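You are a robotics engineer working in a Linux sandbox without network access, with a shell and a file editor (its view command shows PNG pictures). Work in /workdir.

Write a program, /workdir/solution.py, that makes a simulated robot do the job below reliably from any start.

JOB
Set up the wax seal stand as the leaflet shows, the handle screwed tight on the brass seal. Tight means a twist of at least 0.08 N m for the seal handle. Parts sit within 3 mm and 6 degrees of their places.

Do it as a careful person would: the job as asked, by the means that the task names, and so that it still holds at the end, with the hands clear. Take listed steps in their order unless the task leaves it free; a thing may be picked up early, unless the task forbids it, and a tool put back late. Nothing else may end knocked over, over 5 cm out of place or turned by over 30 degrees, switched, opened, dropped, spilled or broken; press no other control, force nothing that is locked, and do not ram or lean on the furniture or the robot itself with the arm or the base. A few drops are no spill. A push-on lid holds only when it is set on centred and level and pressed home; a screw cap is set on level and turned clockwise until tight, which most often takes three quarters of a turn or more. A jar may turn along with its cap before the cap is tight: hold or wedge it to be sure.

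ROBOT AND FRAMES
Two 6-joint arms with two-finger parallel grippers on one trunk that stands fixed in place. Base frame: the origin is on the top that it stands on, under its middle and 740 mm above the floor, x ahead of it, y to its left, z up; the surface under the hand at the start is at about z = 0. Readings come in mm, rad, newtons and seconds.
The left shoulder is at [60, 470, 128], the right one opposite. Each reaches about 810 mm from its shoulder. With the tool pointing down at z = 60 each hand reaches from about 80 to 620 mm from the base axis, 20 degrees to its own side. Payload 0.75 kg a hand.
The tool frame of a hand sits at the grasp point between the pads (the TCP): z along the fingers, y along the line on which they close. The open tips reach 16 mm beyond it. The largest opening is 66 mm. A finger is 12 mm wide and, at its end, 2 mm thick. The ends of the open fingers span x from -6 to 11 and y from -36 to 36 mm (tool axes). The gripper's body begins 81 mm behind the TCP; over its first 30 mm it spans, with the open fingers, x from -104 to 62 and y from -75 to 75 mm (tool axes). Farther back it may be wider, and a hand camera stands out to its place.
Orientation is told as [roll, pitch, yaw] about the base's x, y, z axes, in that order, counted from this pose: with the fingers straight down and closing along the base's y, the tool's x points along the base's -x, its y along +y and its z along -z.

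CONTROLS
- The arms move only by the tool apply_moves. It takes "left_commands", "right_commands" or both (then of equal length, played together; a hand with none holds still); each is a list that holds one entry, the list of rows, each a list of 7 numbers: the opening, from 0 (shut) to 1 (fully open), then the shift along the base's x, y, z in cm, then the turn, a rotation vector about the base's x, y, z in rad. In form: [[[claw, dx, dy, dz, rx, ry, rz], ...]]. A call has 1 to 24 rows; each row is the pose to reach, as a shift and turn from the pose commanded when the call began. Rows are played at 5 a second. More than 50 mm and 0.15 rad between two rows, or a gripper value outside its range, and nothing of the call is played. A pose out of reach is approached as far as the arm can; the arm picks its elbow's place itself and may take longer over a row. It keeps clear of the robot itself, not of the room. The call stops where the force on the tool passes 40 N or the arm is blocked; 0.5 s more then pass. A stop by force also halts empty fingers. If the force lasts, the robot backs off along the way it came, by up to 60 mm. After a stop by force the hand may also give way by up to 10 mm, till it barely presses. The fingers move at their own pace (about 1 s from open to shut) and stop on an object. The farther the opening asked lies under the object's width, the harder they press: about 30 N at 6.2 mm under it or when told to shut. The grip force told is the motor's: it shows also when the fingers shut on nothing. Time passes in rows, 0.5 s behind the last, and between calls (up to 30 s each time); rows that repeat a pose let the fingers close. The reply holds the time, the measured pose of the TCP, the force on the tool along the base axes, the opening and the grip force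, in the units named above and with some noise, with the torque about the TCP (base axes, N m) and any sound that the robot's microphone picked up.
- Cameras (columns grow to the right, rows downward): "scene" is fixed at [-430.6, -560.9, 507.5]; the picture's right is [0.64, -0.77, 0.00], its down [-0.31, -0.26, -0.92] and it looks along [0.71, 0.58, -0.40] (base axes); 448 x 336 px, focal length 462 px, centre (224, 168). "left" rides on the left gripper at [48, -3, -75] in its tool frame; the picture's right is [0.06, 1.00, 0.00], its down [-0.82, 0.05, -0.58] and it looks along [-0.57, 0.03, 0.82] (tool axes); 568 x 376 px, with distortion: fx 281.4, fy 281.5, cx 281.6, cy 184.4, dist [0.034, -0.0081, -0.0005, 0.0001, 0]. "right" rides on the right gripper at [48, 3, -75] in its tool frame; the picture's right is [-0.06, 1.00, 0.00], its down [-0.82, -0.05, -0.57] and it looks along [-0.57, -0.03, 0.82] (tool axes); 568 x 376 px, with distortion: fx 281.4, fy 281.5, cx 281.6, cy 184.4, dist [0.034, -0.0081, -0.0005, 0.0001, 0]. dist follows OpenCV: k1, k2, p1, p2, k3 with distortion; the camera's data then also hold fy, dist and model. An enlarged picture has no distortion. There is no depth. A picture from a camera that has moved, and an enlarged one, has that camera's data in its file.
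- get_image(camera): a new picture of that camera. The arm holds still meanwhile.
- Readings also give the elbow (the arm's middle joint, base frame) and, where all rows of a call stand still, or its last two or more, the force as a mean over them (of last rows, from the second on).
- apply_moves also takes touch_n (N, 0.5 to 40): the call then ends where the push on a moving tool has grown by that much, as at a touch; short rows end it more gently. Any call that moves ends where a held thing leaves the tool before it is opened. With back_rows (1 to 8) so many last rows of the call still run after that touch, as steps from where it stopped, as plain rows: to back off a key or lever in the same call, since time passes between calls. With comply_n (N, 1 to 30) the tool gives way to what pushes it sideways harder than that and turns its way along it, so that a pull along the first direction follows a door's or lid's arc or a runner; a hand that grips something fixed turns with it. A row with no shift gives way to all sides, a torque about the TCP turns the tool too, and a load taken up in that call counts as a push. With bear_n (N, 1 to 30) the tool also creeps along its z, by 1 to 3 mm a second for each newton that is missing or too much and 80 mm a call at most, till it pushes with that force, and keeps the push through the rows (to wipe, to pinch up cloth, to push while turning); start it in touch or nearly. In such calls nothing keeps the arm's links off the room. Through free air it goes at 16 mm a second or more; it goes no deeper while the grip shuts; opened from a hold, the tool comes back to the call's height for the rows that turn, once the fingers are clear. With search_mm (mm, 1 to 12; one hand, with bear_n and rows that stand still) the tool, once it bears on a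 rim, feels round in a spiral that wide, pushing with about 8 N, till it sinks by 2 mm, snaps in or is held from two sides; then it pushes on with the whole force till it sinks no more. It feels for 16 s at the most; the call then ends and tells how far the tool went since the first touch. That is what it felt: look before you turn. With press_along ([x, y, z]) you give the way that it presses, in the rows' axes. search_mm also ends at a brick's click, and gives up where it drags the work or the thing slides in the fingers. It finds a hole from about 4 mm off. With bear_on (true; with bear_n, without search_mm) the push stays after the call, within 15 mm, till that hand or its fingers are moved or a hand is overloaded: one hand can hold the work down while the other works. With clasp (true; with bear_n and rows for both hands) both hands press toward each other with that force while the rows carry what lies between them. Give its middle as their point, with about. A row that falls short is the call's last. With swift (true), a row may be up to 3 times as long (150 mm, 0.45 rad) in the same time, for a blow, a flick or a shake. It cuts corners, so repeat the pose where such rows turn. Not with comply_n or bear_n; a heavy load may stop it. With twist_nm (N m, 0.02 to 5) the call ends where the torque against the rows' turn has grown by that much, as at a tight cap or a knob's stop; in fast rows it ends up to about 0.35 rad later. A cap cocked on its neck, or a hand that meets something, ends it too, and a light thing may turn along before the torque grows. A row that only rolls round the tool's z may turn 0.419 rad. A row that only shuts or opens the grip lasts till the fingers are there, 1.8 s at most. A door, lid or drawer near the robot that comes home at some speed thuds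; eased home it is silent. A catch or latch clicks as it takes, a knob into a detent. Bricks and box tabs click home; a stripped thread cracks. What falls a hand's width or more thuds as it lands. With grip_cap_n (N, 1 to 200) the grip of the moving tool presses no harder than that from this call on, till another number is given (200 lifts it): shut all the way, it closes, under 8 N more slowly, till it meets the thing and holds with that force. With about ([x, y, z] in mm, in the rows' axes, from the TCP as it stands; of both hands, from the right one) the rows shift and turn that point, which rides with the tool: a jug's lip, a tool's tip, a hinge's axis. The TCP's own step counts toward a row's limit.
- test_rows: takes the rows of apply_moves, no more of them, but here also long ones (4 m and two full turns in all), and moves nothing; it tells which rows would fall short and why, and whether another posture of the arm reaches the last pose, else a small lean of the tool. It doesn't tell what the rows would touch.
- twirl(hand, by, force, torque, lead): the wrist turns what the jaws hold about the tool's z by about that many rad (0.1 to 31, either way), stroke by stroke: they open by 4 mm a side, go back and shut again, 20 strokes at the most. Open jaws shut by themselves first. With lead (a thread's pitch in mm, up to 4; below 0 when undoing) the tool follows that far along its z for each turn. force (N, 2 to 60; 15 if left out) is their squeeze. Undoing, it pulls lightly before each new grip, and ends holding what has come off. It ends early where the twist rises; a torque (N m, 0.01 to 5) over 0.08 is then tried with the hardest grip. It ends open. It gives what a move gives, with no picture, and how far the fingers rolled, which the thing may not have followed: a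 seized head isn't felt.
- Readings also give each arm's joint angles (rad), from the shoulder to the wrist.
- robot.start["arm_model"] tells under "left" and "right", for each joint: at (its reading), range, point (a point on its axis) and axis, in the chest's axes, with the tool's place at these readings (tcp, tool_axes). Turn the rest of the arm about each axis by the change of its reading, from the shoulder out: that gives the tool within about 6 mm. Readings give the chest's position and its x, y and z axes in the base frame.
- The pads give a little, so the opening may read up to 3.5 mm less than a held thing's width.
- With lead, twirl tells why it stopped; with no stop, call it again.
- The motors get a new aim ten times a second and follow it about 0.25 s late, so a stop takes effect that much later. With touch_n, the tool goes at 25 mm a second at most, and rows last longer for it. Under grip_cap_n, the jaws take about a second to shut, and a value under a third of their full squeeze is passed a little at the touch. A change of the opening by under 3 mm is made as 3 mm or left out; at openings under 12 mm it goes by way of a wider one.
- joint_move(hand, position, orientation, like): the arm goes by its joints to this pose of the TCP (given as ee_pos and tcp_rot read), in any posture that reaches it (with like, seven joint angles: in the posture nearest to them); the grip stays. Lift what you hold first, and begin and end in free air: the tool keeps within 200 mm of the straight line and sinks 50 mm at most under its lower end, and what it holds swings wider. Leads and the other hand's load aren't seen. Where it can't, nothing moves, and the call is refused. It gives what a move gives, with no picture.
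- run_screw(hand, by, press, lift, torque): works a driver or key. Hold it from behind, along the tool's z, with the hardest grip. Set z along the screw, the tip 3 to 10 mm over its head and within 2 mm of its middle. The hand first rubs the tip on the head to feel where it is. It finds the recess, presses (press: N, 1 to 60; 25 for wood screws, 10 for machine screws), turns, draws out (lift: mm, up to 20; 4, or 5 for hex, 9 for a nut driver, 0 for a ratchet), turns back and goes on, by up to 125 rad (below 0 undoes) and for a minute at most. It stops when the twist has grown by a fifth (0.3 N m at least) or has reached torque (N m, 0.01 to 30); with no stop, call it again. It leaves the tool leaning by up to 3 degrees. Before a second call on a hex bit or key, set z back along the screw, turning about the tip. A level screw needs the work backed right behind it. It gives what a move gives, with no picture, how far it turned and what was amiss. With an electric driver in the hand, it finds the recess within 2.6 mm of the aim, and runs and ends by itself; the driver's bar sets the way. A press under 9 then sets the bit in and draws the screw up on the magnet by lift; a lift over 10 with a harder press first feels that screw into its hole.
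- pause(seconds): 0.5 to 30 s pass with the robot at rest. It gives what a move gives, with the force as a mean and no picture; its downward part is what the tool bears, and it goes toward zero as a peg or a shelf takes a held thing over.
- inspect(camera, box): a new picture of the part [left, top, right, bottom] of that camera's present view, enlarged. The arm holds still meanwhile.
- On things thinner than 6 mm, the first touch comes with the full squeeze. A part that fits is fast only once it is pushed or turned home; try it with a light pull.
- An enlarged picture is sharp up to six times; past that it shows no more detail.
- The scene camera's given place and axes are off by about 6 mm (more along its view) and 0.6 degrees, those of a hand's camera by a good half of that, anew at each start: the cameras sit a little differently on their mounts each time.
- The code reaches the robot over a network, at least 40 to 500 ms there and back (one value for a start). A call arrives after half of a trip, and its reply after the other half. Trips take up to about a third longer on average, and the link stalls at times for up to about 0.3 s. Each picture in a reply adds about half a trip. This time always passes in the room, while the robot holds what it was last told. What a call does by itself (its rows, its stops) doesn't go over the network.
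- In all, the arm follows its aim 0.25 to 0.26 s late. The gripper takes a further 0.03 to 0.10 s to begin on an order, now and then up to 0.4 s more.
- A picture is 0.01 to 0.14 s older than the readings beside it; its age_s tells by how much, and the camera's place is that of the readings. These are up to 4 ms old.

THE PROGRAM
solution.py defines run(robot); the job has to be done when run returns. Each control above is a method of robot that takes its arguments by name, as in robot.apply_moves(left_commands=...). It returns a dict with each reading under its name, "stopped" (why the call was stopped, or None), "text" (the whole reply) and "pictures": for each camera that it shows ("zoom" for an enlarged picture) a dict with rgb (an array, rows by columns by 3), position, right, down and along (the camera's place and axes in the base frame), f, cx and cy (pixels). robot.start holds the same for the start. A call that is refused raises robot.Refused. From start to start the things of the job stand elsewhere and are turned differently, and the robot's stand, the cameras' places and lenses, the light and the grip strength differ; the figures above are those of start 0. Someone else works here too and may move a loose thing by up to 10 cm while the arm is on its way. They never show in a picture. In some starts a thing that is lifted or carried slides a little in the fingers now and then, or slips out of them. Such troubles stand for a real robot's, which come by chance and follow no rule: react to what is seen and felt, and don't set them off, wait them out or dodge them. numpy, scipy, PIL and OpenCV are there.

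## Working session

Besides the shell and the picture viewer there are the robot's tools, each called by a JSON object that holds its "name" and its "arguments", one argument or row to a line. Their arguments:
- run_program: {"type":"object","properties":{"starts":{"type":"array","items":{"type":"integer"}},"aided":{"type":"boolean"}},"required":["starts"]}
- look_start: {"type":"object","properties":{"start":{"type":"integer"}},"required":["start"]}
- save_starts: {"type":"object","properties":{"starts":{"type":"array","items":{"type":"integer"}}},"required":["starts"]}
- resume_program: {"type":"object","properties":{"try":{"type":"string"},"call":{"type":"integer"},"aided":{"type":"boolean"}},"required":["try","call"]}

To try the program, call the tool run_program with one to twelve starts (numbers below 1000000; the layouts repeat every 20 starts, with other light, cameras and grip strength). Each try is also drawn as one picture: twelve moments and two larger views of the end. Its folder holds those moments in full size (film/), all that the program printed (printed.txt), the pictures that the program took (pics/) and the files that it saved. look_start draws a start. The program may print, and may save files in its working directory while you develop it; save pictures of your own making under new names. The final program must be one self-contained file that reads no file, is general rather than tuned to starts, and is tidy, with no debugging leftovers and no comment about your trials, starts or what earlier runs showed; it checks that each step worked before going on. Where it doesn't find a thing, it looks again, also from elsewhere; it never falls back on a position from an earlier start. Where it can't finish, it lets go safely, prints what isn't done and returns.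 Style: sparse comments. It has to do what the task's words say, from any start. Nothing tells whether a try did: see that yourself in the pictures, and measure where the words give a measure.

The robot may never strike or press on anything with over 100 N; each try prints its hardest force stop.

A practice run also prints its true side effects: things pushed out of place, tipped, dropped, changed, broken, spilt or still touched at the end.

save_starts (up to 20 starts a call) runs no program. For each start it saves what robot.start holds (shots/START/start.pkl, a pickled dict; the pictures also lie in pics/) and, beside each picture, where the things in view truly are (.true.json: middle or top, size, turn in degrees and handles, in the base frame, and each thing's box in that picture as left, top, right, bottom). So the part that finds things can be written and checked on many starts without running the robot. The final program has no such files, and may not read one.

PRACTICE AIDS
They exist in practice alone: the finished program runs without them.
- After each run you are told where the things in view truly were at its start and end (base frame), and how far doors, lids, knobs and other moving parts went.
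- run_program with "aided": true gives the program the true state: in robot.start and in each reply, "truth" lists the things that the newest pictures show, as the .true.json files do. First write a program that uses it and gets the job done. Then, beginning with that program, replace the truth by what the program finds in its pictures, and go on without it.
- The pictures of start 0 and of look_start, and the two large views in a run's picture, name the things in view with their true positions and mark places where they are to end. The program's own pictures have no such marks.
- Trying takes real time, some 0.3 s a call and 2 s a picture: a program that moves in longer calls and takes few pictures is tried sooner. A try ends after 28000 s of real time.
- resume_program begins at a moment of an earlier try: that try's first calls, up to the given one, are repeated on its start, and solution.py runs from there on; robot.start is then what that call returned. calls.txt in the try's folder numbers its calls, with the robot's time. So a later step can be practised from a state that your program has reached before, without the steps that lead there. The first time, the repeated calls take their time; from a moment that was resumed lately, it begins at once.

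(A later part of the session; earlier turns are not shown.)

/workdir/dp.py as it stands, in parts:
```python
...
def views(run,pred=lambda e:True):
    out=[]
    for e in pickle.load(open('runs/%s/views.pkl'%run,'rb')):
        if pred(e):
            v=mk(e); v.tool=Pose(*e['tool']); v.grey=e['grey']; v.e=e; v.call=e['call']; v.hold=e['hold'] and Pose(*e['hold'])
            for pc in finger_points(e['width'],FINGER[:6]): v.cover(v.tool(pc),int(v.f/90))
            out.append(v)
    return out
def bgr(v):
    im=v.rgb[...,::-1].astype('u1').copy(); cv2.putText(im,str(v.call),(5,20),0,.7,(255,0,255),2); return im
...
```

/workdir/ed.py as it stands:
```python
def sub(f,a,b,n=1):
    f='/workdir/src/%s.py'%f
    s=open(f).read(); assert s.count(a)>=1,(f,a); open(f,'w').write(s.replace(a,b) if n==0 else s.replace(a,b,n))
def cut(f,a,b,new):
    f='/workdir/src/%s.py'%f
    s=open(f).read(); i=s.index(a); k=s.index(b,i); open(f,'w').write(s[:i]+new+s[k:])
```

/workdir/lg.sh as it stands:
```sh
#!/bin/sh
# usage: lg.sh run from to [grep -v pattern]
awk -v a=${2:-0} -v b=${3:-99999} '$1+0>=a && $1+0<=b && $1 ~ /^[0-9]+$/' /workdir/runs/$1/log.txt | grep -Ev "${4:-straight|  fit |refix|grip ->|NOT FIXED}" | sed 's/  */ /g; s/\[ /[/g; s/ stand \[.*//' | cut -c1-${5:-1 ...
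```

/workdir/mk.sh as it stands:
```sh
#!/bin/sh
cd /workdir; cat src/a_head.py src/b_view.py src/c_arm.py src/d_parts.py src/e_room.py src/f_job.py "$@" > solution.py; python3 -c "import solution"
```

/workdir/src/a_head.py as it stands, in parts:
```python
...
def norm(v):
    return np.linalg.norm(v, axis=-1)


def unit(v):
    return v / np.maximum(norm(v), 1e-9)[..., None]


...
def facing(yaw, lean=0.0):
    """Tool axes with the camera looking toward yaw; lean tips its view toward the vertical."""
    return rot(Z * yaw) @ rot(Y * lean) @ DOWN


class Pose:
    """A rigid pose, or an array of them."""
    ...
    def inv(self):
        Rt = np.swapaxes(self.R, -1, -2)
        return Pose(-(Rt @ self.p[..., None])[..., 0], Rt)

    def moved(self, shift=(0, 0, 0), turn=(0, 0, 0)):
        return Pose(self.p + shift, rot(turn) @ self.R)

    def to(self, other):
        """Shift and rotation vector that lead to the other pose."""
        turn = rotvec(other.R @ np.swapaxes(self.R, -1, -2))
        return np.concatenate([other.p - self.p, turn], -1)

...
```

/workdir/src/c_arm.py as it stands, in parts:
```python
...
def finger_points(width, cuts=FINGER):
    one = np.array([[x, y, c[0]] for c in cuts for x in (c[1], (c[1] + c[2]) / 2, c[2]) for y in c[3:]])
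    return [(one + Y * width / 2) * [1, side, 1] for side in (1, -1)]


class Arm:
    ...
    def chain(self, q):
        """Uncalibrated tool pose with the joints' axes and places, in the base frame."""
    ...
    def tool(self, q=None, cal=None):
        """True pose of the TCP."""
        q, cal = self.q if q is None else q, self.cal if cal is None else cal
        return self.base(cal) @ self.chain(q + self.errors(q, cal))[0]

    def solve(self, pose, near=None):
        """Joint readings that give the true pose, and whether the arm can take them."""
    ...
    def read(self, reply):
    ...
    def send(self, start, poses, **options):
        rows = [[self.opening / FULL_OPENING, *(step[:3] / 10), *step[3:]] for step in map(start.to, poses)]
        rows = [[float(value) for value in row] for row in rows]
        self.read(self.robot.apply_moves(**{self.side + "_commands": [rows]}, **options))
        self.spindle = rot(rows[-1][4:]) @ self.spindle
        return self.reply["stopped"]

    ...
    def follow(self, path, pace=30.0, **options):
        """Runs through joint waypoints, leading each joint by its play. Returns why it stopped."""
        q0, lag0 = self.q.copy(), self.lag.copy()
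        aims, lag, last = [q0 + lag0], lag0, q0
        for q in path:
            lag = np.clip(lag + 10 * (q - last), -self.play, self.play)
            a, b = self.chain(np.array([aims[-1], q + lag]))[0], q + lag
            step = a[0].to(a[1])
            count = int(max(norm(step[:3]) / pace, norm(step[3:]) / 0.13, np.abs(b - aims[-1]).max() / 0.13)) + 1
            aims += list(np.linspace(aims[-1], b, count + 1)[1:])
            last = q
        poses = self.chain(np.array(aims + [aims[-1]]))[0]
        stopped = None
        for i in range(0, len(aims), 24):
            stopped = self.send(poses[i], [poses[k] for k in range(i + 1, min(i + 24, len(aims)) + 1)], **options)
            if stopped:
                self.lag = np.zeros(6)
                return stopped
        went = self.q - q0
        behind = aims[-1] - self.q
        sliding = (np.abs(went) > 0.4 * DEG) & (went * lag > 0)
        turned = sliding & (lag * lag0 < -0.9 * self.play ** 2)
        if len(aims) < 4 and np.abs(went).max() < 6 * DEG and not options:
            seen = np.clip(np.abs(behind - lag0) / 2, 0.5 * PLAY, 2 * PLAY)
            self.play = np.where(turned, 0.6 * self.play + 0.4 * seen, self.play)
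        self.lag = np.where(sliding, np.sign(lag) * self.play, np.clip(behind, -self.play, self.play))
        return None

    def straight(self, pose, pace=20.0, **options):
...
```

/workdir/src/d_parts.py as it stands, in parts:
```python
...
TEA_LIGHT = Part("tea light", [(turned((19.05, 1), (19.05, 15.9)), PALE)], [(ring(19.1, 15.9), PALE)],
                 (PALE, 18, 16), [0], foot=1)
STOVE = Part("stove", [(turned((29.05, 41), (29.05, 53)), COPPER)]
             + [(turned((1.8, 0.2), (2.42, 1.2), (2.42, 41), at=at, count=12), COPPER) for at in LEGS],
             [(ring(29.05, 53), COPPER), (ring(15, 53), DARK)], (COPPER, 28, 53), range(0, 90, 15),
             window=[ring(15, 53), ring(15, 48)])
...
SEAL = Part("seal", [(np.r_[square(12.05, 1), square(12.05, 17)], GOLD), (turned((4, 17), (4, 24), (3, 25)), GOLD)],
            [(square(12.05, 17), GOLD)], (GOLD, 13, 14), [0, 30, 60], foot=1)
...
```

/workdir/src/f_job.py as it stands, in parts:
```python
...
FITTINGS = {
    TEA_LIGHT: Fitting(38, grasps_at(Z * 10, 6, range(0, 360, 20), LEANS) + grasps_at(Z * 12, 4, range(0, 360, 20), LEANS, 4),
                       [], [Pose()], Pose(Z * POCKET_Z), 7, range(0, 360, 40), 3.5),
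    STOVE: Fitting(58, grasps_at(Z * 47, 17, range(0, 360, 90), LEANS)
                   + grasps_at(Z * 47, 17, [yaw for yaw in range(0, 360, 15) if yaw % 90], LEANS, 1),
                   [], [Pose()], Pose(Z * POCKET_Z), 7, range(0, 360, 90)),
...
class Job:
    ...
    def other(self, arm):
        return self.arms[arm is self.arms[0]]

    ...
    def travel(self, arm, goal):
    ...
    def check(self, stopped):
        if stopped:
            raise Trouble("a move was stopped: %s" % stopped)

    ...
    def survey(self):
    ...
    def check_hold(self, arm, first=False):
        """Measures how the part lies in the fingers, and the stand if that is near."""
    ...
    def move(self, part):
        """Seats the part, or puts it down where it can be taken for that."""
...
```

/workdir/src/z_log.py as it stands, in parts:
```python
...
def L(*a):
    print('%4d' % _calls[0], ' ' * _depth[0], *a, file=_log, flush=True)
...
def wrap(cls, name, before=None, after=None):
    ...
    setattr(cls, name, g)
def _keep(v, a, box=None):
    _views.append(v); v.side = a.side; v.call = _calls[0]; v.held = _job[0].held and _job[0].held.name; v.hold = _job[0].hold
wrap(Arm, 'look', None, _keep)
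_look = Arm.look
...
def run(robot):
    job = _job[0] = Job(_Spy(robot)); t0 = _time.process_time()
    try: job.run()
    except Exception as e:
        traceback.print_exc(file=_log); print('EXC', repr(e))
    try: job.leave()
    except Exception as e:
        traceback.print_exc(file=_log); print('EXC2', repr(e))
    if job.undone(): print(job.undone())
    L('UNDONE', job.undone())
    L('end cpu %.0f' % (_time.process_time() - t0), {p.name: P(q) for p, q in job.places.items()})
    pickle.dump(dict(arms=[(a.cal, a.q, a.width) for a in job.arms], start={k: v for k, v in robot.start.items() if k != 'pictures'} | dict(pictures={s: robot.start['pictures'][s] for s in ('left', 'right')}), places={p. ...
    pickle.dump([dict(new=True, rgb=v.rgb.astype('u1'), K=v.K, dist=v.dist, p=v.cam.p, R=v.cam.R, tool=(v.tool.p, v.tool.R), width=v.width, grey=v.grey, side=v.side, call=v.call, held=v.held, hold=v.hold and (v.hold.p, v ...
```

```bash
cd /workdir; ls runs | grep 022; for s in 0 1 3 5; do echo == $s; grep -E "TROUBLE|CALL" runs/022_start$s/log.txt | sed 's/  */ /g' | cut -c1-150 | awk '{k=$0; sub(/^ *[0-9]+/,"",k); if(k!=p)print; p=k}' | head -14; grep -A14 Traceback runs/022_start$s/log.txt | grep -E "^  File" | sed 's/.*line/line/' | tr '\n' ';' | cut -c1-400; echo; done
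```

```text
022_start0
022_start1
022_start10
022_start3
022_start4
022_start5
022_start7
022_start8
== 0
 110 seat TROUBLE the tea light did not go in
 110 move TROUBLE the tea light did not go in
line 1531, in run;line 1419, in run;line 1461, in g;line 1372, in move;line 1461, in g;

== 1
 260 plan TROUBLE no grasp was found for the handle
 260 reach_for TROUBLE no grasp was found for the handle
 260 move TROUBLE no grasp was found for the handle
line 1531, in run;line 1413, in run;line 1461, in g;line 1363, in review;line 1363, in <genexpr>;

== 3
line 1531, in run;line 1419, in run;line 1461, in g;line 1372, in move;line 1461, in g;

== 5
 68 reach_for TROUBLE there is no free way for the left arm
 68 move TROUBLE there is no free way for the left arm
 70 straight TROUBLE a pose is out of reach
 70 empty_hands TROUBLE a pose is out of reach
 71 straight TROUBLE a pose is out of reach
 71 empty_hands TROUBLE a pose is out of reach
 72 straight TROUBLE a pose is out of reach
 72 empty_hands TROUBLE a pose is out of reach
 73 straight TROUBLE a pose is out of reach
 73 empty_hands TROUBLE a pose is out of reach
 74 straight TROUBLE a pose is out of reach
 74 empty_hands TROUBLE a pose is out of reach
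 75 straight TROUBLE a pose is out of reach
 75 empty_hands TROUBLE a pose is out of reach
line 1531, in run;line 1411, in run;line 1461, in g;line 1398, in empty_hands;line 1247, in withdraw;
```

```bash
cd /workdir && for s in 0 1 3 4 5 7 8 10; do echo "$s: $(ls -l --time-style=+%H:%M runs/022_start$s | awk 'NR>1{printf "%s(%s) ",$7,$6}')"; done; for s in 0 1 3; do grep -A30 Traceback runs/022_start$s/log.txt | grep -E "^  File" | sed 's/.*line/line/' | tr '\n' ';' | cut -c1-700; echo; grep "end cpu" runs/022_start$s/log.txt | cut -c1-30; done; ./lg.sh 022_start3 60 300 | head -30; df -h /workdir | tail -1; du -sh runs
```

```text
0: calls.txt(00:00) film(09:16) film.png(00:00) log.txt(09:15) pics(09:15) printed.txt(09:15) solution.py(08:29) state.pkl(09:15) views.pkl(09:15) 
1: calls.txt(00:00) film(09:12) film.png(00:00) log.txt(09:12) pics(09:11) printed.txt(09:12) solution.py(08:29) state.pkl(09:12) views.pkl(09:12) 
3: calls.txt(00:00) film(09:12) film.png(00:00) log.txt(09:11) pics(09:11) printed.txt(09:11) solution.py(08:28) state.pkl(09:11) views.pkl(09:11) 
4: calls.txt(00:00) film(09:20) film.png(00:00) log.txt(09:20) pics(09:19) printed.txt(08:29) solution.py(08:29) state.pkl(09:20) views.pkl(09:20) 
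5: calls.txt(00:00) film(08:32) film.png(00:00) log.txt(08:32) pics(08:31) printed.txt(08:32) solution.py(08:28) state.pkl(08:32) views.pkl(08:32) 
7: log.txt(09:02) pics(09:02) printed.txt(08:28) solution.py(08:28) 
8: log.txt(08:34) pics(08:34) printed.txt(08:29) solution.py(08:29) 
10: log.txt(09:02) pics(09:02) printed.txt(08:29) solution.py(08:29) 
line 1531, in run;line 1419, in run;line 1461, in g;line 1372, in move;line 1461, in g;line 1183, in reach_for;line 1042, in aim;line 1018, in travel;line 1487, in _follow1;line 530, in follow;line 489, in send;

 395  end cpu 305 {'tea light'
line 1531, in run;line 1413, in run;line 1461, in g;line 1363, in review;line 1363, in <genexpr>;line 1031, in aim;line 1027, in park;line 1018, in travel;line 1487, in _follow1;line 530, in follow;line 489, in send;

 318  end cpu 311 {'tea light'
line 1531, in run;line 1419, in run;line 1461, in g;line 1372, in move;line 1461, in g;line 1183, in reach_for;line 1042, in aim;line 1018, in travel;line 1487, in _follow1;line 530, in follow;line 489, in send;

 284  end cpu 346 {'tea light'
 61 check_hold -> tea light part [-0.25 -0.06 29.25] [0.5 1.7 -0.1]
 65 check_hold -> tea light part [-0.21 0.21 33.7 ] [0.2 0.8 -0.1]
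 70 check_hold -> tea light part [-1.06 -0.56 28.78] [-0.6 -0.2 -0.3]
 74 check_hold -> tea light part [0.17 -0.17 32.8 ] [-0.1 0.2 0.1]
 82 check_hold -> tea light part [-0.5 0.1 27.77] [-0.2 -0.2 -0. ]
 83 let_go left
 88 in_place -> True tea light miss [-0.12 0.44 -0.3 -0.11 -0.05 0.05]
 88 move stove
 88 reach_for stove
 88 plan -> stove right grasp [83.41 -161.84 53.8 ] [-178. 27. -0.] lean 0 goal [0.16 0.05 22.99] [0. 0. 90.] True
 92 empty_hands 
 95 review 
 100 in_place -> True tea light miss [0.07 0.03 -0.24 0.31 0.75 -0.02]
 100 move stove
 100 reach_for stove
 100 plan -> stove right grasp [83.41 -161.84 53.8 ] [-178. 27. -0.] lean 0 goal [0.16 0.05 22.99] [0. 0. 90.] True
 103 empty_hands 
 106 review 
 111 in_place -> False tea light miss [1.17 0.48 -3.12 0.92 1.15 0.35]
 116 in_place -> True tea light miss [-0.36 0.12 -0.11 0.03 -0.08 -0.03]
 116 move stove
 116 reach_for stove
 116 plan -> stove right grasp [83.41 -161.84 53.8 ] [-178. 27. -0.] lean 0 goal [0.16 0.05 22.99] [0. 0. 90.] True
 119 empty_hands 
 122 review 
 127 in_place -> False tea light miss [0.98 0.41 -2.99 0.88 1.45 1.52]
 132 in_place -> True tea light miss [-0.27 0.1 0.01 0.07 -0.05 -0. ]
 132 move stove
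 132 reach_for stove
 132 plan -> stove right grasp [83.41 -161.84 53.8 ] [-178. 27. -0.] lean 0 goal [0.16 0.05 22.99] [0. 0. 90.] True
/dev/vda        252G  3.7G   78G   5% /
2.2G	runs
```

```bash
cd /workdir && for s in 7 8 10; do echo == $s; tail -4 runs/022_start$s/log.txt | sed 's/  */ /g' | cut -c1-200; cat runs/022_start$s/printed.txt; ls -l --time-style=+%H:%M:%S runs/022_start$s/pics | awk 'NR>1 && /png/{printf "%s ",$6}' | cut -c1-900; echo; done; ls -l --time-style=+%H:%M:%S runs/022_start4/pics | awk 'NR>1 && /png/{printf "%s ",$6}'; nproc; free -g | head -2; uptime
```

```text
== 7
 171 in_place -> True spoon miss [ 0.11 0.34 -0.28 0.17 -0.1 0.06]
 171 move seal
 171 reach_for seal
 171 plan -> seal right grasp [-67.91 -30.47 27.07] [ -22.3 -178.6 0. ] lean 0 goal [ 0.33 -67.89 22.93] [ 0. -0. 0.] True
00:00:00 00:00:00 00:00:00 00:00:00 00:00:00 00:00:00 00:00:00 00:00:00 00:00:00 00:00:00 00:00:00 00:00:00 00:00:00 00:00:00 00:00:00 00:00:00 00:00:00 00:00:00 00:00:00 00:00:00 00:00:00 00:00:00 00:00:00 00:00:00 00:00:00 00:00:00 00:00:00 00:00:00 00:00:00 00:00:00 00:00:00 00:00:00 00:00:00 00:00:00 00:00:00 00:00:00 00:00:00 00:00:00 00:00:00 00:00:00 00:00:00 00:00:00 00:00:00 00:00:00 00:00:00 00:00:00 00:00:00 00:00:00 00:00:00 00:00:00 00:00:00 00:00:00 00:00:00 00:00:00 00:00:00 00:00:00 00:00:00 00:00:00 00:00:00 00:00:00 00:00:00 00:00:00 

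== 8
 143 in_place -> True stove miss [ 0.41 0.13 -0.4 0.09 0.04 -0.27]
 143 move spoon
 143 reach_for spoon
 143 plan -> spoon left grasp [-73.92 249.99 25.26] [121. 132.6 -4.2] lean 3 goal [ 0.42 0.23 82.38] [ 0. 0. 89.9] True
00:00:00 00:00:00 00:00:00 00:00:00 00:00:00 00:00:00 00:00:00 00:00:00 00:00:00 00:00:00 00:00:00 00:00:00 00:00:00 00:00:00 00:00:00 00:00:00 00:00:00 00:00:00 00:00:00 00:00:00 00:00:00 00:00:00 00:00:00 00:00:00 00:00:00 00:00:00 00:00:00 00:00:00 00:00:00 00:00:00 00:00:00 00:00:00 00:00:00 00:00:00 00:00:00 00:00:00 00:00:00 00:00:00 00:00:00 00:00:00 00:00:00 00:00:00 00:00:00 00:00:00 00:00:00 00:00:00 00:00:00 00:00:00 00:00:00 00:00:00 00:00:00 00:00:00 00:00:00 00:00:00 00:00:00 00:00:00 

== 10
 154 move spoon
 154 reach_for spoon
 154 plan -> spoon left grasp [-125.37 214.2 22.38] [-56.3 162.6 0.6] lean 8 goal [ 0.32 0.13 82.22] [-0. -0. 90.] True
 158 find -> seal [-96.4 211.27 16.45] [-45.9 -21.9 36.7] 0.48
00:00:00 00:00:00 00:00:00 00:00:00 00:00:00 00:00:00 00:00:00 00:00:00 00:00:00 00:00:00 00:00:00 00:00:00 00:00:00 00:00:00 00:00:00 00:00:00 00:00:00 00:00:00 00:00:00 00:00:00 00:00:00 00:00:00 00:00:00 00:00:00 00:00:00 00:00:00 00:00:00 00:00:00 00:00:00 00:00:00 00:00:00 00:00:00 00:00:00 00:00:00 00:00:00 00:00:00 00:00:00 00:00:00 00:00:00 00:00:00 00:00:00 00:00:00 00:00:00 00:00:00 00:00:00 00:00:00 00:00:00 00:00:00 00:00:00 00:00:00 00:00:00 00:00:00 00:00:00 00:00:00 00:00:00 00:00:00 

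00:00:00 00:00:00 00:00:00 00:00:00 00:00:00 00:00:00 00:00:00 00:00:00 00:00:00 00:00:00 00:00:00 00:00:00 00:00:00 00:00:00 00:00:00 00:00:00 00:00:00 00:00:00 00:00:00 00:00:00 00:00:00 00:00:00 00:00:00 00:00:00 00:00:00 00:00:00 00:00:00 00:00:00 00:00:00 00:00:00 00:00:00 00:00:00 00:00:00 00:00:00 00:00:00 00:00:00 00:00:00 00:00:00 00:00:00 00:00:00 00:00:00 00:00:00 00:00:00 00:00:00 00:00:00 00:00:00 00:00:00 00:00:00 00:00:00 00:00:00 00:00:00 00:00:00 00:00:00 00:00:00 00:00:00 00:00:00 00:00:00 00:00:00 00:00:00 00:00:00 00:00:00 00:00:00 00:00:00 00:00:00 00:00:00 00:00:00 00:00:00 00:00:00 00:00:00 00:00:00 00:00:00 00:00:00 00:00:00 00:00:00 00:00:00 00:00:00 00:00:00 00:00:00 00:00:00 00:00:00 00:00:00 00:00:00 00:00:00 00:00:00 00:00:00 00:00:00 00:00:00 00:00:00 00:00:00 00:00:00 00:00:00 00:00:00 00:00:00 00:00:00 00:00:00 00:00:00 00:00:00 00:00:00 00:00:00 00:00:00 00:00:00 00:00:00 00:00:00 00:00:00 00:00:00 00:00:00 00:00:00 00:00:00 00:00:00 00:00:00 00:00:00 00:00:00 00:00:00 00:00:00 00:00:00 00:00:00 00:00:00 00:00:00 00:00:00 00:00:00 00:00:00 00:00:00 00:00:00 00:00:00 00:00:00 00:00:00 00:00:00 00:00:00 2
               total        used        free      shared  buff/cache   available
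Mem:               3           0           3           0           0           3
 09:20:59 up  4:05,  0 users,  load average: 0.05, 1.38, 6.08
```

```bash
cd /workdir && python3 - <<'E'
from ed import *
cut('z_log','def _keep(','wrap(Arm, \'look\'','''def _pack(v):
    return v if isinstance(v, dict) else dict(new=True, rgb=v.rgb.astype('u1'), K=v.K, dist=v.dist, p=v.cam.p, R=v.cam.R, tool=(v.tool.p, v.tool.R), width=v.width, grey=v.grey, side=v.side, call=v.call, held=v.held, hold=v.hold and (v.hold.p, v.hold.R), fixed=v.fixed)
def _keep(v, a, box=None):
    _views.append(v); v.side = a.side; v.call = _calls[0]; v.held = _job[0].held and _job[0].held.name; v.hold = _job[0].hold
    if len(_views) > 13: _views[:-1] = [_pack(x) for x in _views[:-1]]
''')
s=open('src/z_log.py').read(); i=s.index("    pickle.dump([dict(new=True"); s=s[:i]+"    pickle.dump([_pack(v) for v in _views], open('views.pkl', 'wb'))\n    import resource; L('rss', resource.getrusage(resource.RUSAGE_SELF).ru_maxrss // 1024)\n"; open('src/z_log.py','w').write(s)
cut('c_arm','''        q0, lag0 = self.q.copy(), self.lag.copy()
''','''        poses = self.chain(np.array(aims + [aims[-1]]))[0]''','''        q0, lag0 = self.q.copy(), self.lag.copy()
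        aims, lag, last = [q0 + lag0], lag0, q0
        for q in path:
            lag = np.clip(lag + 10 * (q - last), -self.play, self.play)
            probes = self.chain(np.linspace(aims[-1], q + lag, 9))[0]
            steps = 8 * probes[:-1].to(probes[1:])
            turn = max(norm(steps[:, 3:]).max(), np.abs(q + lag - aims[-1]).max())
            count = int(max(norm(steps[:, :3]).max() / pace, turn / 0.13)) + 1
            aims += list(np.linspace(aims[-1], q + lag, count + 1)[1:])
            last = q
''')
E
./lg.sh 022_start0 20 130 "refix|grip ->|NOT FIXED|  fit|find ->" 150 | sed -n 1,75p
```

```text
 25 find_fingers -> True [2.51 -2.12 1.29] base [-189.19 75.72 0.1 ] grey [1.07 1. 0.93]
 25 move tea light
 25 reach_for tea light
 25 plan -> tea light right grasp [83.36 43.8 28.02] [-179.9 -7. -0. ] lean 0 goal [0. 0. 23.] [0. 0. 0.] True
 33 follow tea light 3 [85.97 44.71 8.22] [0. 0.1 6.8] moved [-0.38 0.68 0.2 -0. 0.07 2.36] 0.63
 33 take right tea light 
 35 straight -> err [-0.06 0.73 2.23] F [2.3 4.7 5.5] 
 36 straight -> err [-0.43 -1.36 -0.71] F [2.4 4. 5.1] 
 37 straight -> err [-0.21 -0.76 0.02] F [0.3 -1.3 4.1] 
 38 straight -> err [0.73 0.73 0.08] F [2.5 4.4 4.7] 
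 40 straight -> err [-0.02 0.39 0.61] F [1.4 0.6 -6.6] 
 42 check_hold -> tea light part [86.22 45.6 22.88] [0.2 -2.1 6.8]
 42 seat right 
 46 check_hold -> tea light part [-0.16 0.62 56.99] [0.4 0.1 -0.4]
 47 straight -> err [-0.09 -1.09 -1.33] F [2.5 2.6 5.2] 
 48 straight -> err [-1.08 -0.39 -0.41] F [0.3 2.9 3.6] 
 49 straight -> err [-0.32 0.64 -0.24] F [0.9 4.5 5.4] 
 51 check_hold -> tea light part [-0.57 1.15 32.74] [0.5 1.3 -0.1]
 52 straight -> err [2.07 -0.9 0.24] F [1.9 2.7 4. ] 
 53 straight -> err [-1.31 -0.11 -0.83] F [0.5 -1. 4. ] 
 54 straight -> err [-1.12 0.4 -0.85] F [3.9 13.6 -1.9] 
 55 straight -> err [-0.22 -0.1 0.83] F [2.4 9.5 -5.6] 
 56 straight -> err [1.88 0.1 3.61] F [0.8 3.1 8.9] 
 58 check_hold -> tea light part [1.33 0.72 29.69] [0.4 0.2 0.1]
 59 straight -> err [0.59 0.05 -0.41] F [2.5 3.8 -5.6] 
 60 straight -> err [-1.89 0.04 -1.34] F [2.9 11.2 -2.6] 
 62 check_hold -> tea light part [-2.02 0.63 31.7 ] [0.2 -0.2 -0.1]
 63 straight -> err [-0.45 -0.51 0.7 ] F [-6.1 -12.2 -1.3] 
 64 straight -> err [0.14 0.2 -0.28] F [-4.4 -11.9 -0.4] 
 65 straight -> err [0.86 1.29 3.31] F [2.9 5.4 13.8] 
 67 check_hold -> tea light part [0.5 1.41 29.34] [0.2 0. -0.1]
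 68 straight -> err [0.21 -0.73 -2.86] F [0.3 -2.4 -8.5] 
 69 straight -> err [-1.46 0.26 0.57] F [5.4 14.9 -1.9] 
 71 check_hold -> tea light part [-1.54 0.82 33.46] [0.3 -0.3 -0.2]
 72 straight -> err [-0.81 -0.39 -1.44] F [-5.4 -13.3 -0.1] 
 73 straight -> err [0.5 -0.79 -0.55] F [-2.7 -6.6 -3.2] 
 74 straight -> err [0.02 0.1 -0.25] F [-2.1 -10.6 -3.7] 
 75 straight -> err [0.71 1.92 4.02] F [0.8 3.5 13.9] 
 77 check_hold -> tea light part [0.25 2.47 30.23] [0.5 0. 0.5]
 78 straight -> err [-0.57 -0.89 -3.03] F [0.8 1.3 -6.5] 
 79 straight -> err [-0.36 -0.59 0.36] F [-2.7 -3.7 -5.9] 
 81 check_hold -> tea light part [-0.44 -0.41 33.43] [-0.1 -0.1 0.1]
 82 straight -> err [0.63 0.93 0.49] F [0.9 4.3 5.1] 
 83 straight -> err [-0.28 -0.66 -1.05] F [-1.6 -8.1 0.8] 
 84 straight -> err [-0.18 -0.56 -0.85] F [-3. -9.2 -4.1] 
 85 straight -> err [0.43 -0.07 -0.27] F [1. 1.1 -6.2] 
 86 straight -> err [0.42 0.24 0.13] F [2.1 4.3 -6.5] 
 87 straight -> err [-0.48 1.14 3.8 ] F [1.3 0.7 11.1] 
 89 check_hold -> tea light part [-0.9 1.58 29.9 ] [0.5 -0.5 -0. ]
 90 straight -> err [-1.2 -1.9 -2.42] F [-1.1 -1.6 -6.5] 
 91 straight -> err [0.71 0.6 0.11] F [3.6 13.4 -0.8] 
 93 check_hold -> tea light part [0.44 0.93 33.05] [0.2 -0.5 -0.3]
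 94 straight -> err [0.3 -0.36 -0.34] F [-3. -7.2 0.1] 
 95 straight -> err [0.49 0.15 2.56] F [2.2 4.5 16.4] 
 97 check_hold -> tea light part [-0.08 0.74 28.59] [0.2 0.2 0.2]
 98 straight -> err [-0.74 -1.17 -4.37] F [-0.1 -2.5 -8.4] 
 99 straight -> err [-0.02 0.53 0.67] F [3.8 14. -2.1] 
 101 check_hold -> tea light part [-0.37 1.09 33.78] [-0. -0.5 -0.1]
 102 straight -> err [0.43 0.3 0.84] F [-1.9 -1.4 3.5] 
 103 straight -> err [0.54 -0.5 -0.32] F [-3.2 -13. -1.6] 
 104 straight -> err [0.64 -0.1 0.09] F [-4.6 -14.1 -1.2] 
 105 straight -> err [-0.56 0.41 0.29] F [1.5 4. -0.2] 
 106 straight -> err [-0.17 0.21 0.57] F [3. 12.5 -2.8] 
 107 straight -> err [0.94 -0.1 2.66] F [1.9 2.1 10.6] 
 109 check_hold -> tea light part [0.62 0.3 28.6 ] [0.3 0. 0.1]
 110 straight -> err [0.26 -0.19 -1.91] F [-0.9 -2.8 -6.7] 
 110 seat TROUBLE the tea light did not go in
 110 move TROUBLE the tea light did not go in
 110 empty_hands 
 112 straight -> err [-0.4 -0.39 -1.55] F [-0.6 -2.3 -7.8] 
 112 set_down right 
 118 check_hold -> tea light part [87.66 -46.59 27.07] [-0.4 1.4 119.8]
 119 straight -> err [-0.11 -0.61 -0.15] F [1. 5. 4.9] 
 120 straight -> err [0.93 0.15 -0.21] F [2.8 2.4 6. ] 
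 121 straight -> err [-0.38 0.95 0.02] F [2.4 5. 6.9] 
```

```bash
cd /workdir && cat > src/dev_ins.py <<'E'


def _seat(self, arm, goal):
    part, goal = self.held, self.stand.inv() @ goal
    entry = FITTINGS[part].entry
    def over(height, off=(0, 0, 0)):
        return self.stand @ goal.moved(Z * height + off) @ self.hold.inv()
    def at():
        return (arm.tool() @ self.hold).p - (self.stand @ goal).p
    self.travel(arm, arm.solve(over(entry + 22))[0])
    self.check_hold(arm)
    for k in range(8):
        off = np.array([np.cos(k * 2.3), np.sin(k * 2.3), 0]) * 1.6
        self.check(arm.straight(over(entry + 9, off), 8))
        self.check(arm.straight(over(entry + 3, off), 8))
        self.check_hold(arm)
        t = arm.reply['time_s']
        if k % 2:
            self.check(arm.straight(over(entry - 1, off), 2)); a = at()
            if a[2] > entry - 2:
                s = arm.send(Pose(), [Pose()] * 2, bear_n=6., search_mm=4., press_along=[0., 0., -1.]); arm.lag[:] = 0
                L('TEXT', [l for l in arm.reply['text'].splitlines() if not l.startswith(('left_', 'right_', 'chest', 'time'))])
            n = 'S'
        else:
            self.check(arm.straight(over(entry - 3, off), 2)); a = at()
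            for n in range(8):
                if at()[2] < entry - 2: break
                arm.straight(over(at()[2] - .4), 2)
                L('SL', at(), arm.force)
        b = at(); f = arm.force
        self.check_hold(arm)
        L('TRIAL', part.name, n, a, '->', b, f, 'seen', at(), 'stand', self.stand.p, 't %.0f' % (arm.reply['time_s'] - t))
        self.check(arm.straight(arm.tool().moved(Z * 9), 3))
    _seat0(self, arm, self.stand @ goal)
_seat0 = Job.seat
Job.seat = _seat
def _run(self):
    self.survey()
    for part in (TEA_LIGHT, STOVE, SEAL):
        self.move(part)
Job.run = _run
E
./mk.sh src/z_log.py src/dev_ins.py
```

```text
(no output)
```

{"name": "run_program", "arguments": {
  "starts": [0,3]
}}

```text
start 0: the program ran to its end; ended at 386 s after 230 calls; force stops 0; side effects: none; picture: runs/023_start0/film.png
truly, at the start (base frame, mm): tea light middle [281.0, -31.0, 15.0], turned 124.0 degrees; wax stove middle [317.0, -195.0, 35.0], turned -108.0 degrees; melting spoon middle [261.0, 190.0, 11.0], turned 158.0 degrees; brass seal middle [103.0, -192.0, 21.0], turned 160.0 degrees; seal handle middle [158.0, -219.0, 20.0], turned 135.0 degrees; wax seal stand leaflet middle [481.0, -130.0, 133.0], turned -92.0 degrees; marble stand middle [195.0, -75.0, 47.0], turned -90.0 degrees; wax seal board middle [215.0, -75.0, 10.0], turned -90.0 degrees; jute twine middle [530.0, -505.0, 37.0], turned 90.0 degrees
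truly, at the end (base frame, mm): tea light middle [285.0, -121.0, 15.0], turned -117.0 degrees; wax stove middle [317.0, -194.0, 35.0], turned -108.0 degrees; melting spoon middle [261.0, 192.0, 11.0], turned 160.0 degrees; brass seal middle [103.0, -191.0, 21.0], turned 160.0 degrees; seal handle middle [157.0, -220.0, 20.0], turned -165.0 degrees; envelope pack middle [520.0, 415.0, 10.0], turned -83.0 degrees; jute twine middle [530.0, -505.0, 37.0], turned 90.0 degrees; wax seal stand leaflet middle [481.0, -130.0, 133.0], turned -92.0 degrees; marble stand middle [191.0, -81.0, 47.0], turned -91.0 degrees; wax seal board middle [215.0, -74.0, 10.0], turned -90.0 degrees
EXC Trouble('the tea light did not go in')
['the tea light is not in its place', 'the stove is not in its place', 'the spoon is not in its place', 'the seal is not in its place', 'the handle is not in its place', 'the handle is not screwed tight']

start 3: the program ran to its end; ended at 550 s after 277 calls; force stops 0; side effects: seal stove is still touched; picture: runs/023_start3/film.png
truly, at the start (base frame, mm): tea light middle [290.0, 8.0, 15.0], turned -75.0 degrees; wax stove middle [281.0, -138.0, 35.0], turned 162.0 degrees; melting spoon middle [241.0, 254.0, 15.0], turned 14.0 degrees; brass seal middle [125.0, -185.0, 21.0], turned -173.0 degrees; seal handle middle [300.0, -233.0, 17.0], turned -90.0 degrees; wax seal stand leaflet middle [480.0, 91.0, 133.0], turned -86.0 degrees; marble stand middle [195.0, 25.0, 47.0], turned -90.0 degrees; wax seal board middle [215.0, 25.0, 10.0], turned -90.0 degrees; jute twine middle [530.0, -405.0, 37.0], turned 90.0 degrees
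truly, at the end (base frame, mm): tea light middle [189.0, 28.0, 37.0], turned -75.0 degrees; wax stove middle [328.0, -401.0, 224.0], turned 5.0 degrees; melting spoon middle [240.0, 254.0, 15.0], turned 14.0 degrees; brass seal middle [125.0, -185.0, 21.0], turned -173.0 degrees; seal handle middle [300.0, -232.0, 17.0], turned -91.0 degrees; jute twine middle [530.0, -405.0, 37.0], turned 90.0 degrees; envelope pack middle [520.0, 515.0, 10.0], turned -83.0 degrees; wax seal stand leaflet middle [480.0, 91.0, 133.0], turned -86.0 degrees; marble stand middle [200.0, 38.0, 47.0], turned -89.0 degrees
EXC Trouble('the stove is not seen in the hand')
['the tea light is not in its place', 'the stove is not in its place', 'the spoon is not in its place', 'the seal is not in its place', 'the handle is not in its place', 'the handle is not screwed tight']
```

```bash
cd /workdir; for d in runs/023_*; do echo $d; grep -E "TRIAL|TEXT|TROUBLE|Error|rss|end cpu" $d/log.txt | sed 's/  */ /g; s/\[ /[/g' | cut -c1-210; done
```

```text
runs/023_start0
 62 TRIAL tea light 7 [1.55 0.54 5.38] -> [0.08 0.68 5.25] [6.2 11.2 9.1] seen [0.13 0.34 5.24] stand [-0.07 0.36 -0.06] t 15
 69 TEXT ["right joints allow a turn about the tool's z of: [4.887, -1.047]", 'the right tool went since the first touch: [1.0, -3.7, -2.0]', 'stopped in row 2 (right hand): it sank and bears again, or is held 
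 71 TRIAL tea light S [-0.19 1.96 7.38] -> [0.31 -2.25 5.26] [-2.3 -9.4 -2.2] seen [0.68 -0.96 5.5 ] stand [-1.08 -1.58 -0.03] t 13
 87 TRIAL tea light 7 [-0.35 -1.35 6.72] -> [0.03 0.34 5.24] [-4.1 -10.7 2.7] seen [0.56 0.15 4.99] stand [-1.07 -1.55 0.01] t 14
 94 TEXT ["right joints allow a turn about the tool's z of: [4.887, -1.047]", 'the right tool went since the first touch: [-0.2, -0.3, -1.6]', 'stopped in row 2 (right hand): it sank and bears again, or is held
 96 TRIAL tea light S [1.01 0.75 6.81] -> [1.22 1.02 4.74] [-1.6 -3.6 -0.5] seen [1.14 0.43 4.59] stand [-1. -1.19 0.05] t 10
 108 TRIAL tea light 4 [-2.67 -0.72 5.78] -> [0.9 0.35 4.35] [-1.8 -0.2 9.9] seen [0.33 0.54 5.17] stand [-0.98 -1.41 -0.03] t 8
 115 TEXT ["right joints allow a turn about the tool's z of: [4.887, -1.047]", 'the right tool went since the first touch: [-0.9, -1.1, 0.1]']
 117 TRIAL tea light S [0.24 -2.35 6.56] -> [0.48 -0.07 4.86] [6.4 9.4 9.8] seen [0.9 -0.86 4.78] stand [-1.04 -0.72 -0.03] t 21
 133 TRIAL tea light 7 [2.43 3.88 6.42] -> [0.27 0.47 6.42] [2.6 7.5 12.5] seen [0.23 0.48 6.6 ] stand [-1.04 -0.72 -0.03] t 16
 140 TEXT ["right joints allow a turn about the tool's z of: [4.887, -1.047]", 'the right tool went since the first touch: [-0.9, -3.4, -1.8]']
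 142 TRIAL tea light S [-1.41 -1.38 7.08] -> [-2.36 -4.56 5.12] [-4.8 2.6 12.2] seen [-2.54 -4.56 5.32] stand [-1.04 -0.72 -0.03] t 20
 212 seat TROUBLE the tea light did not go in
 212 move TROUBLE the tea light did not go in
 230 end cpu 43 {'tea light': '[90. -45. 8.] [0. 0. 120.]', 'stove': '[121.98 -119.69 7.79] [-0. -0. 71.8]', 'spoon': '[25.34 282.43 12.76] [-1.6 0.1 -21.8]', 'seal': '[-91.6 -117.01 8.06] [-0. -0. -20.3]', 'ha
 230 rss 293
runs/023_start3
 73 TRIAL tea light 2 [2.58 -2.1 6.77] -> [-0.8 -0.01 4.78] [3.7 -14.8 1.2] seen [-0.96 -0.33 4.36] stand [0.08 0.18 0.1 ] t 8
 80 TEXT ["left joints allow a turn about the tool's z of: [5.236, -0.698]", 'the left tool went since the first touch: [-1.4, 1.9, 0.2]']
 82 TRIAL tea light S [-0.83 0.95 6.25] -> [-1.55 1.75 4.44] [2.2 4.4 14.3] seen [-0.66 0.5 3.99] stand [-1.14 1.02 0.13] t 22
 90 TRIAL tea light 0 [0.54 -0.32 3.45] -> [0.54 -0.32 3.45] [2.4 -6.4 14.9] seen [0.16 -0.98 3.35] stand [-2.49 2.55 0.09] t 4
 98 TRIAL tea light S [0.99 0.95 4.67] -> [0.99 0.95 4.67] [3. -11. 2.2] seen [1.04 1.14 4.72] stand [-2.59 2.47 0.03] t 4
 106 TRIAL tea light 0 [0.3 0.68 4.5 ] -> [0.3 0.68 4.5 ] [0.5 -4.3 6.1] seen [0.17 0.68 4.21] stand [-2.5 2.52 0.2 ] t 4
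 113 TEXT ["left joints allow a turn about the tool's z of: [5.236, -0.698]", 'the left tool went since the first touch: [-1.6, 5.2, -1.9]']
 115 TRIAL tea light S [2.16 -0.83 7.61] -> [0.37 3.8 2.57] [-9.8 -0.5 6.6] seen [0.28 3.95 2.71] stand [-2.64 2.18 0.07] t 21
 131 TRIAL tea light 7 [-0.83 2.91 5.79] -> [-0.15 -0.15 5.08] [0.7 1.3 9.5] seen [-0.14 -0.35 5.23] stand [-2.64 2.18 0.07] t 18
 138 TEXT ["left joints allow a turn about the tool's z of: [5.411, -0.524]", 'the left tool went since the first touch: [-10.0, 1.6, -1.1]']
 140 TRIAL tea light S [0.15 -2.17 6.89] -> [-9.73 -0.78 4.4 ] [3.9 -20.3 12.3] seen [-10.19 -1.98 7.92] stand [-2.64 2.18 0.07] t 19
 232 TRIAL stove 7 [1.65 -1.17 6.43] -> [0.17 -0.16 6.33] [3.4 20.6 7.1] seen [-0.08 -0.17 6.61] stand [-2.64 2.18 0.07] t 18
 239 TEXT ["right joints allow a turn about the tool's z of: [4.712, -1.222]", 'the right tool went since the first touch: [0.8, 1.2, -5.2]']
 241 TRIAL stove S [-1.36 1.66 6.46] -> [0.21 2.19 1.45] [-3.4 -18.7 2.2] seen [-1.62 2.1 6.61] stand [-2.64 2.18 0.07] t 21
 257 TRIAL stove 7 [1.14 -1.81 6.76] -> [1.34 -1.16 6.58] [4. 22.5 2.7] seen [1.22 -1.15 6.68] stand [-2.64 2.18 0.07] t 19
 264 TEXT ["right joints allow a turn about the tool's z of: [4.712, -1.222]", 'the right tool went since the first touch: [1.5, 5.4, -8.1]', 'stopped in row 2 (right hand): it sank and bears again, or is held 
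 266 check_hold TROUBLE the stove is not seen in the hand
 266 move TROUBLE the stove is not seen in the hand
 273 check_hold TROUBLE the stove is not seen in the hand
 273 set_down TROUBLE the stove is not seen in the hand
 273 empty_hands TROUBLE the stove is not seen in the hand
 277 end cpu 40 {'stove': '[86.31 -162.66 7.93] [0.1 0. 72.3]', 'spoon': '[87.98 239.61 21.54] [5.5 -0.1 -166.2]', 'seal': '[-69.9 -209.87 8.08] [0. 0. 96.5]', 'handle': '[85.34 -284.51 7.77] [-34.9 71. 44. ]',
 277 rss 316
```

```bash
cd /workdir && cat > t1.py <<'E'
from dp import *
for run,lo,hi in (('022_start0',40,110),('023_start0',40,142),('023_start3',50,140)):
    out=[]
    for v in views(run,lambda e:e['held']=='tea light' and lo<e['call']<hi and e['K'][0,0]<300):
        tips=v.hold.inv()(np.concatenate(finger_points(v.e['width'])))[:,2].min()
        out.append('%d:%.1f/%.1f/w%.1f'%(v.call,tips,(v.tool@v.hold).p[2]-23,v.e['width']))
    print(run,' '.join(out))
vs=views('023_start0',lambda e:e['call'] in (61,62,86,87,132,133))
ims=[cv2.resize(bgr(v),(568,376)) for v in vs]
cv2.imwrite('v/a.png',np.vstack([np.hstack(ims[i:i+2]) for i in range(0,6,2)]))
E
python3 t1.py
```

```text
022_start0 41:4.1/-1.4/w36.5 45:2.5/34.0/w36.5 50:2.5/9.8/w36.5 57:2.6/6.7/w36.5 61:2.7/8.7/w36.5 66:2.6/6.3/w36.5 70:2.6/10.5/w36.5 76:2.5/7.2/w36.5 80:2.5/10.4/w36.5 88:2.4/6.8/w36.5 92:2.3/10.0/w36.5 96:2.2/5.5/w36.5 100:2.2/10.8/w36.5 108:2.2/5.6/w36.5
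023_start0 42:3.8/-5.0/w36.5 46:2.4/35.1/w36.5 50:2.4/10.0/w36.5 61:2.6/5.1/w36.5 66:2.6/10.3/w36.5 70:2.6/5.3/w36.5 75:2.4/10.1/w36.5 86:2.6/5.2/w36.5 91:2.9/10.2/w36.5 95:3.1/4.7/w36.5 100:3.2/10.0/w36.5 107:3.1/4.5/w36.5 112:2.4/8.4/w36.5 116:2.8/4.9/w36.5 121:2.9/9.4/w36.5 132:3.1/6.4/w36.5 137:2.9/9.2/w36.5 141:2.6/5.1/w36.5
023_start3 59:3.2/-3.5/w36.5 63:2.3/29.4/w36.5 67:2.3/10.6/w36.5 72:2.5/4.8/w36.5 77:2.7/15.7/w36.5 81:2.9/4.7/w36.5 86:3.5/6.2/w36.5 89:3.7/3.6/w36.5 94:3.7/11.4/w36.5 97:3.9/4.9/w36.5 102:4.0/14.4/w36.5 105:4.2/4.5/w36.5 110:4.3/12.9/w36.5 114:4.5/2.8/w36.5 119:4.3/8.7/w36.5 130:4.3/5.3/w36.5 135:4.2/13.6/w36.5 139:4.3/4.6/w36.5
```

View /workdir/v/a.png

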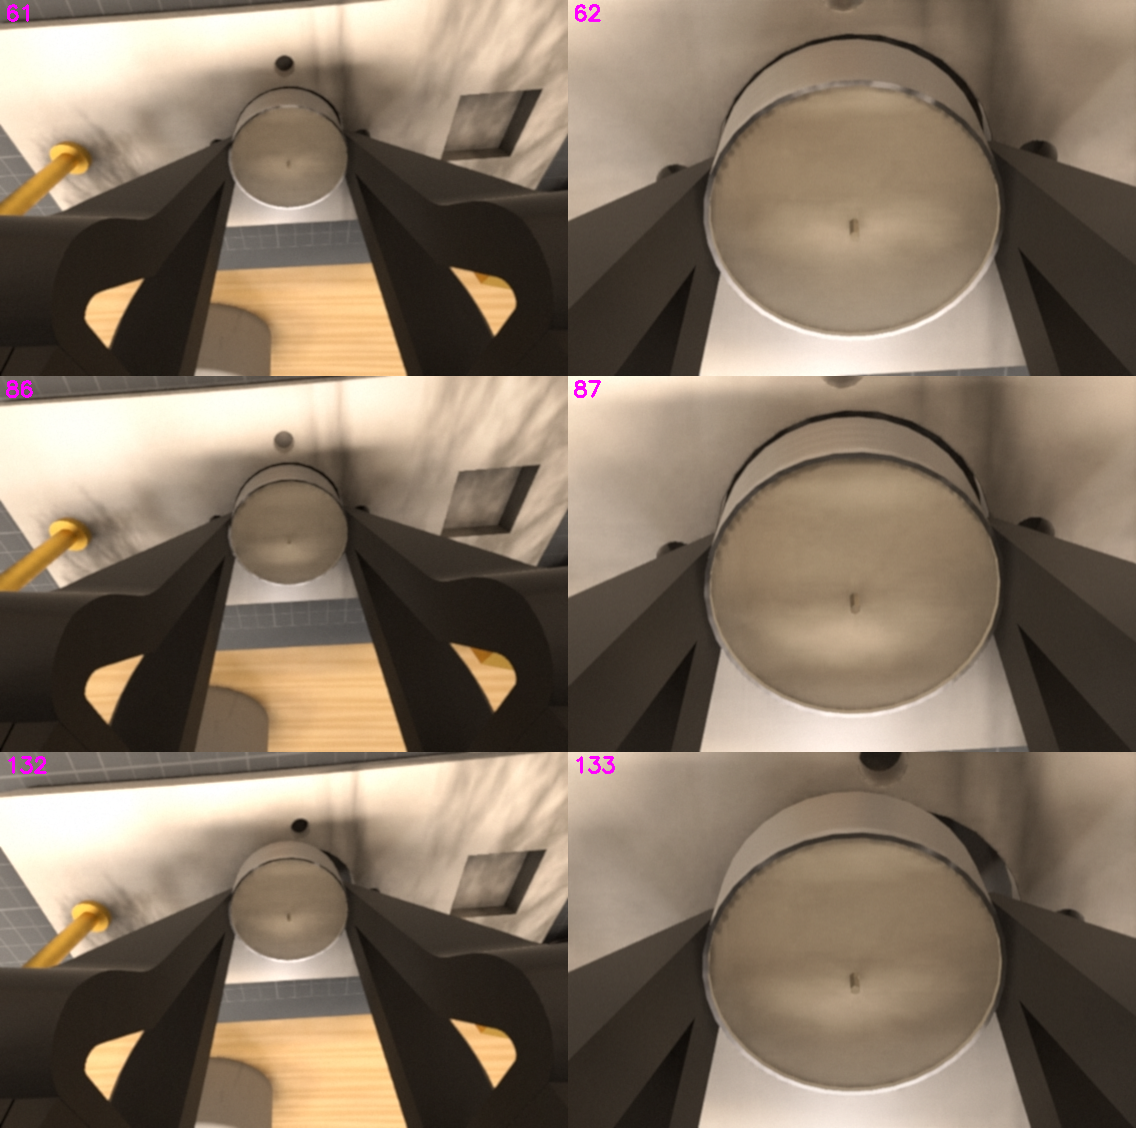

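```bash
cd /workdir && cat > src/dev_land.py <<'E'


from scipy.optimize import lsq_linear
def nudge(arm, pose):
    tool, axes, points = arm.chain(arm.q)
    J = np.concatenate([np.cross(axes, tool.p - points), 40 * axes], -1).T * np.array([1, 1, .4, 1, 1, 1])[:, None]
    miss = arm.tool().to(pose) * [1, 1, .4, 40, 40, 40]
    up = arm.lag > 0
    dq = lsq_linear(J, miss, (np.where(up, 0, -1), np.where(up, 1, 0))).x
    return arm.follow([arm.q + dq])
def _run(self):
    rng = np.random.default_rng(1); data = []
    for arm in self.arms:
        o = self.other(arm); o.follow([o.solve(Pose([320, o.sign * 400, 260], facing(0)))[0]])
        for y, yaw in ((0, -1.2), (-arm.sign * 60, .2)):
            G = Pose([220, y, 135], facing(yaw * arm.sign))
            arm.follow([arm.solve(G.moved(Z * 40))[0]])
            for rep in range(7):
                for scheme in 'BFGH':
                    g = G.moved(rng.normal(size=3) * [1, 1, .3]); errs = []
                    def go(h, how='s', off=0):
                        q0, l0 = arm.q.copy(), arm.lag.copy()
                        p = g.moved(Z * h + off)
                        if how == 's': arm.straight(p)
                        elif how == 'n': nudge(arm, p)
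                        else: arm.straight(arm.tool().moved(Z * (h - last[0])))
                        last[0] = h; errs.append(np.r_[g.moved(Z * h).to(arm.tool()), q0, l0, arm.q, arm.lag])
                    last = [0]
                    go(11)
                    radial = unit((g.p - arm.points[0]) * [1, 1, 0]); side = np.cross(Z, radial)
                    if scheme == 'B': [go(h) for h in (7, 4.5, 2.5, 1, -2)]
                    if scheme == 'F': go(7); [go(h, 'o') for h in (4.5, 2.5, 1, -2)]
                    if scheme == 'G': go(7); [go(h, 'n') for h in (4.5, 2.5, 1, -2)]
                    if scheme == 'H':
                        go(9, 's', 4 * side); go(6, 's', 1.5 * side); go(3, 'n', .4 * side); go(1, 'n'); go(-2, 'n')
                    data.append((arm.side, y, scheme, np.array(errs), radial))
    pickle.dump(data, open('land.pkl', 'wb'))
Job.run = _run
Job.leave = lambda self: None
E
./mk.sh src/z_log.py src/dev_land.py
```

```text
(no output)
```

{"name": "run_program", "arguments": {
  "starts": [0,3]
}}

```text
start 0: the program ran to its end; ended at 827 s after 678 calls; force stops 0; side effects: none; picture: runs/024_start0/film.png
truly, at the start (base frame, mm): tea light middle [281.0, -31.0, 15.0], turned 124.0 degrees; wax stove middle [317.0, -195.0, 35.0], turned -108.0 degrees; melting spoon middle [261.0, 190.0, 11.0], turned 158.0 degrees; brass seal middle [103.0, -192.0, 21.0], turned 160.0 degrees; seal handle middle [158.0, -219.0, 20.0], turned 135.0 degrees; wax seal stand leaflet middle [481.0, -130.0, 133.0], turned -92.0 degrees; marble stand middle [195.0, -75.0, 47.0], turned -90.0 degrees; wax seal board middle [215.0, -75.0, 10.0], turned -90.0 degrees; jute twine middle [530.0, -505.0, 37.0], turned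 90.0 degrees
truly, at the end (base frame, mm): tea light middle [281.0, -31.0, 15.0], turned 124.0 degrees; wax stove middle [317.0, -195.0, 35.0], turned -108.0 degrees; melting spoon middle [261.0, 190.0, 11.0], turned 158.0 degrees; brass seal middle [103.0, -192.0, 21.0], turned 160.0 degrees; seal handle middle [158.0, -219.0, 20.0], turned 135.0 degrees; marble stand middle [195.0, -75.0, 47.0], turned -90.0 degrees; wax seal board middle [215.0, -75.0, 10.0], turned -90.0 degrees; wax seal stand leaflet middle [481.0, -130.0, 133.0], turned -92.0 degrees; envelope pack middle [520.0, 415.0, 10.0], turned -83.0 degrees
['the tea light is not in its place', 'the stove is not in its place', 'the spoon is not in its place', 'the seal is not in its place', 'the handle is not in its place', 'the handle is not screwed tight']

start 3: the program ran to its end; ended at 925 s after 678 calls; force stops 0; side effects: none; picture: runs/024_start3/film.png
truly, at the start (base frame, mm): tea light middle [290.0, 8.0, 15.0], turned -75.0 degrees; wax stove middle [281.0, -138.0, 35.0], turned 162.0 degrees; melting spoon middle [241.0, 254.0, 15.0], turned 14.0 degrees; brass seal middle [125.0, -185.0, 21.0], turned -173.0 degrees; seal handle middle [300.0, -233.0, 17.0], turned -90.0 degrees; wax seal stand leaflet middle [480.0, 91.0, 133.0], turned -86.0 degrees; marble stand middle [195.0, 25.0, 47.0], turned -90.0 degrees; wax seal board middle [215.0, 25.0, 10.0], turned -90.0 degrees; jute twine middle [530.0, -405.0, 37.0], turned 90.0 degrees
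truly, at the end (base frame, mm): tea light middle [290.0, 8.0, 15.0], turned -75.0 degrees; wax stove middle [281.0, -138.0, 35.0], turned 162.0 degrees; melting spoon middle [241.0, 254.0, 15.0], turned 14.0 degrees; brass seal middle [125.0, -185.0, 21.0], turned -173.0 degrees; seal handle middle [300.0, -233.0, 17.0], turned -90.0 degrees; marble stand middle [195.0, 25.0, 47.0], turned -90.0 degrees; wax seal board middle [215.0, 25.0, 10.0], turned -90.0 degrees; wax seal stand leaflet middle [480.0, 91.0, 133.0], turned -86.0 degrees; envelope pack middle [520.0, 515.0, 10.0], turned -83.0 degrees
['the tea light is not in its place', 'the stove is not in its place', 'the spoon is not in its place', 'the seal is not in its place', 'the handle is not in its place', 'the handle is not screwed tight']
```

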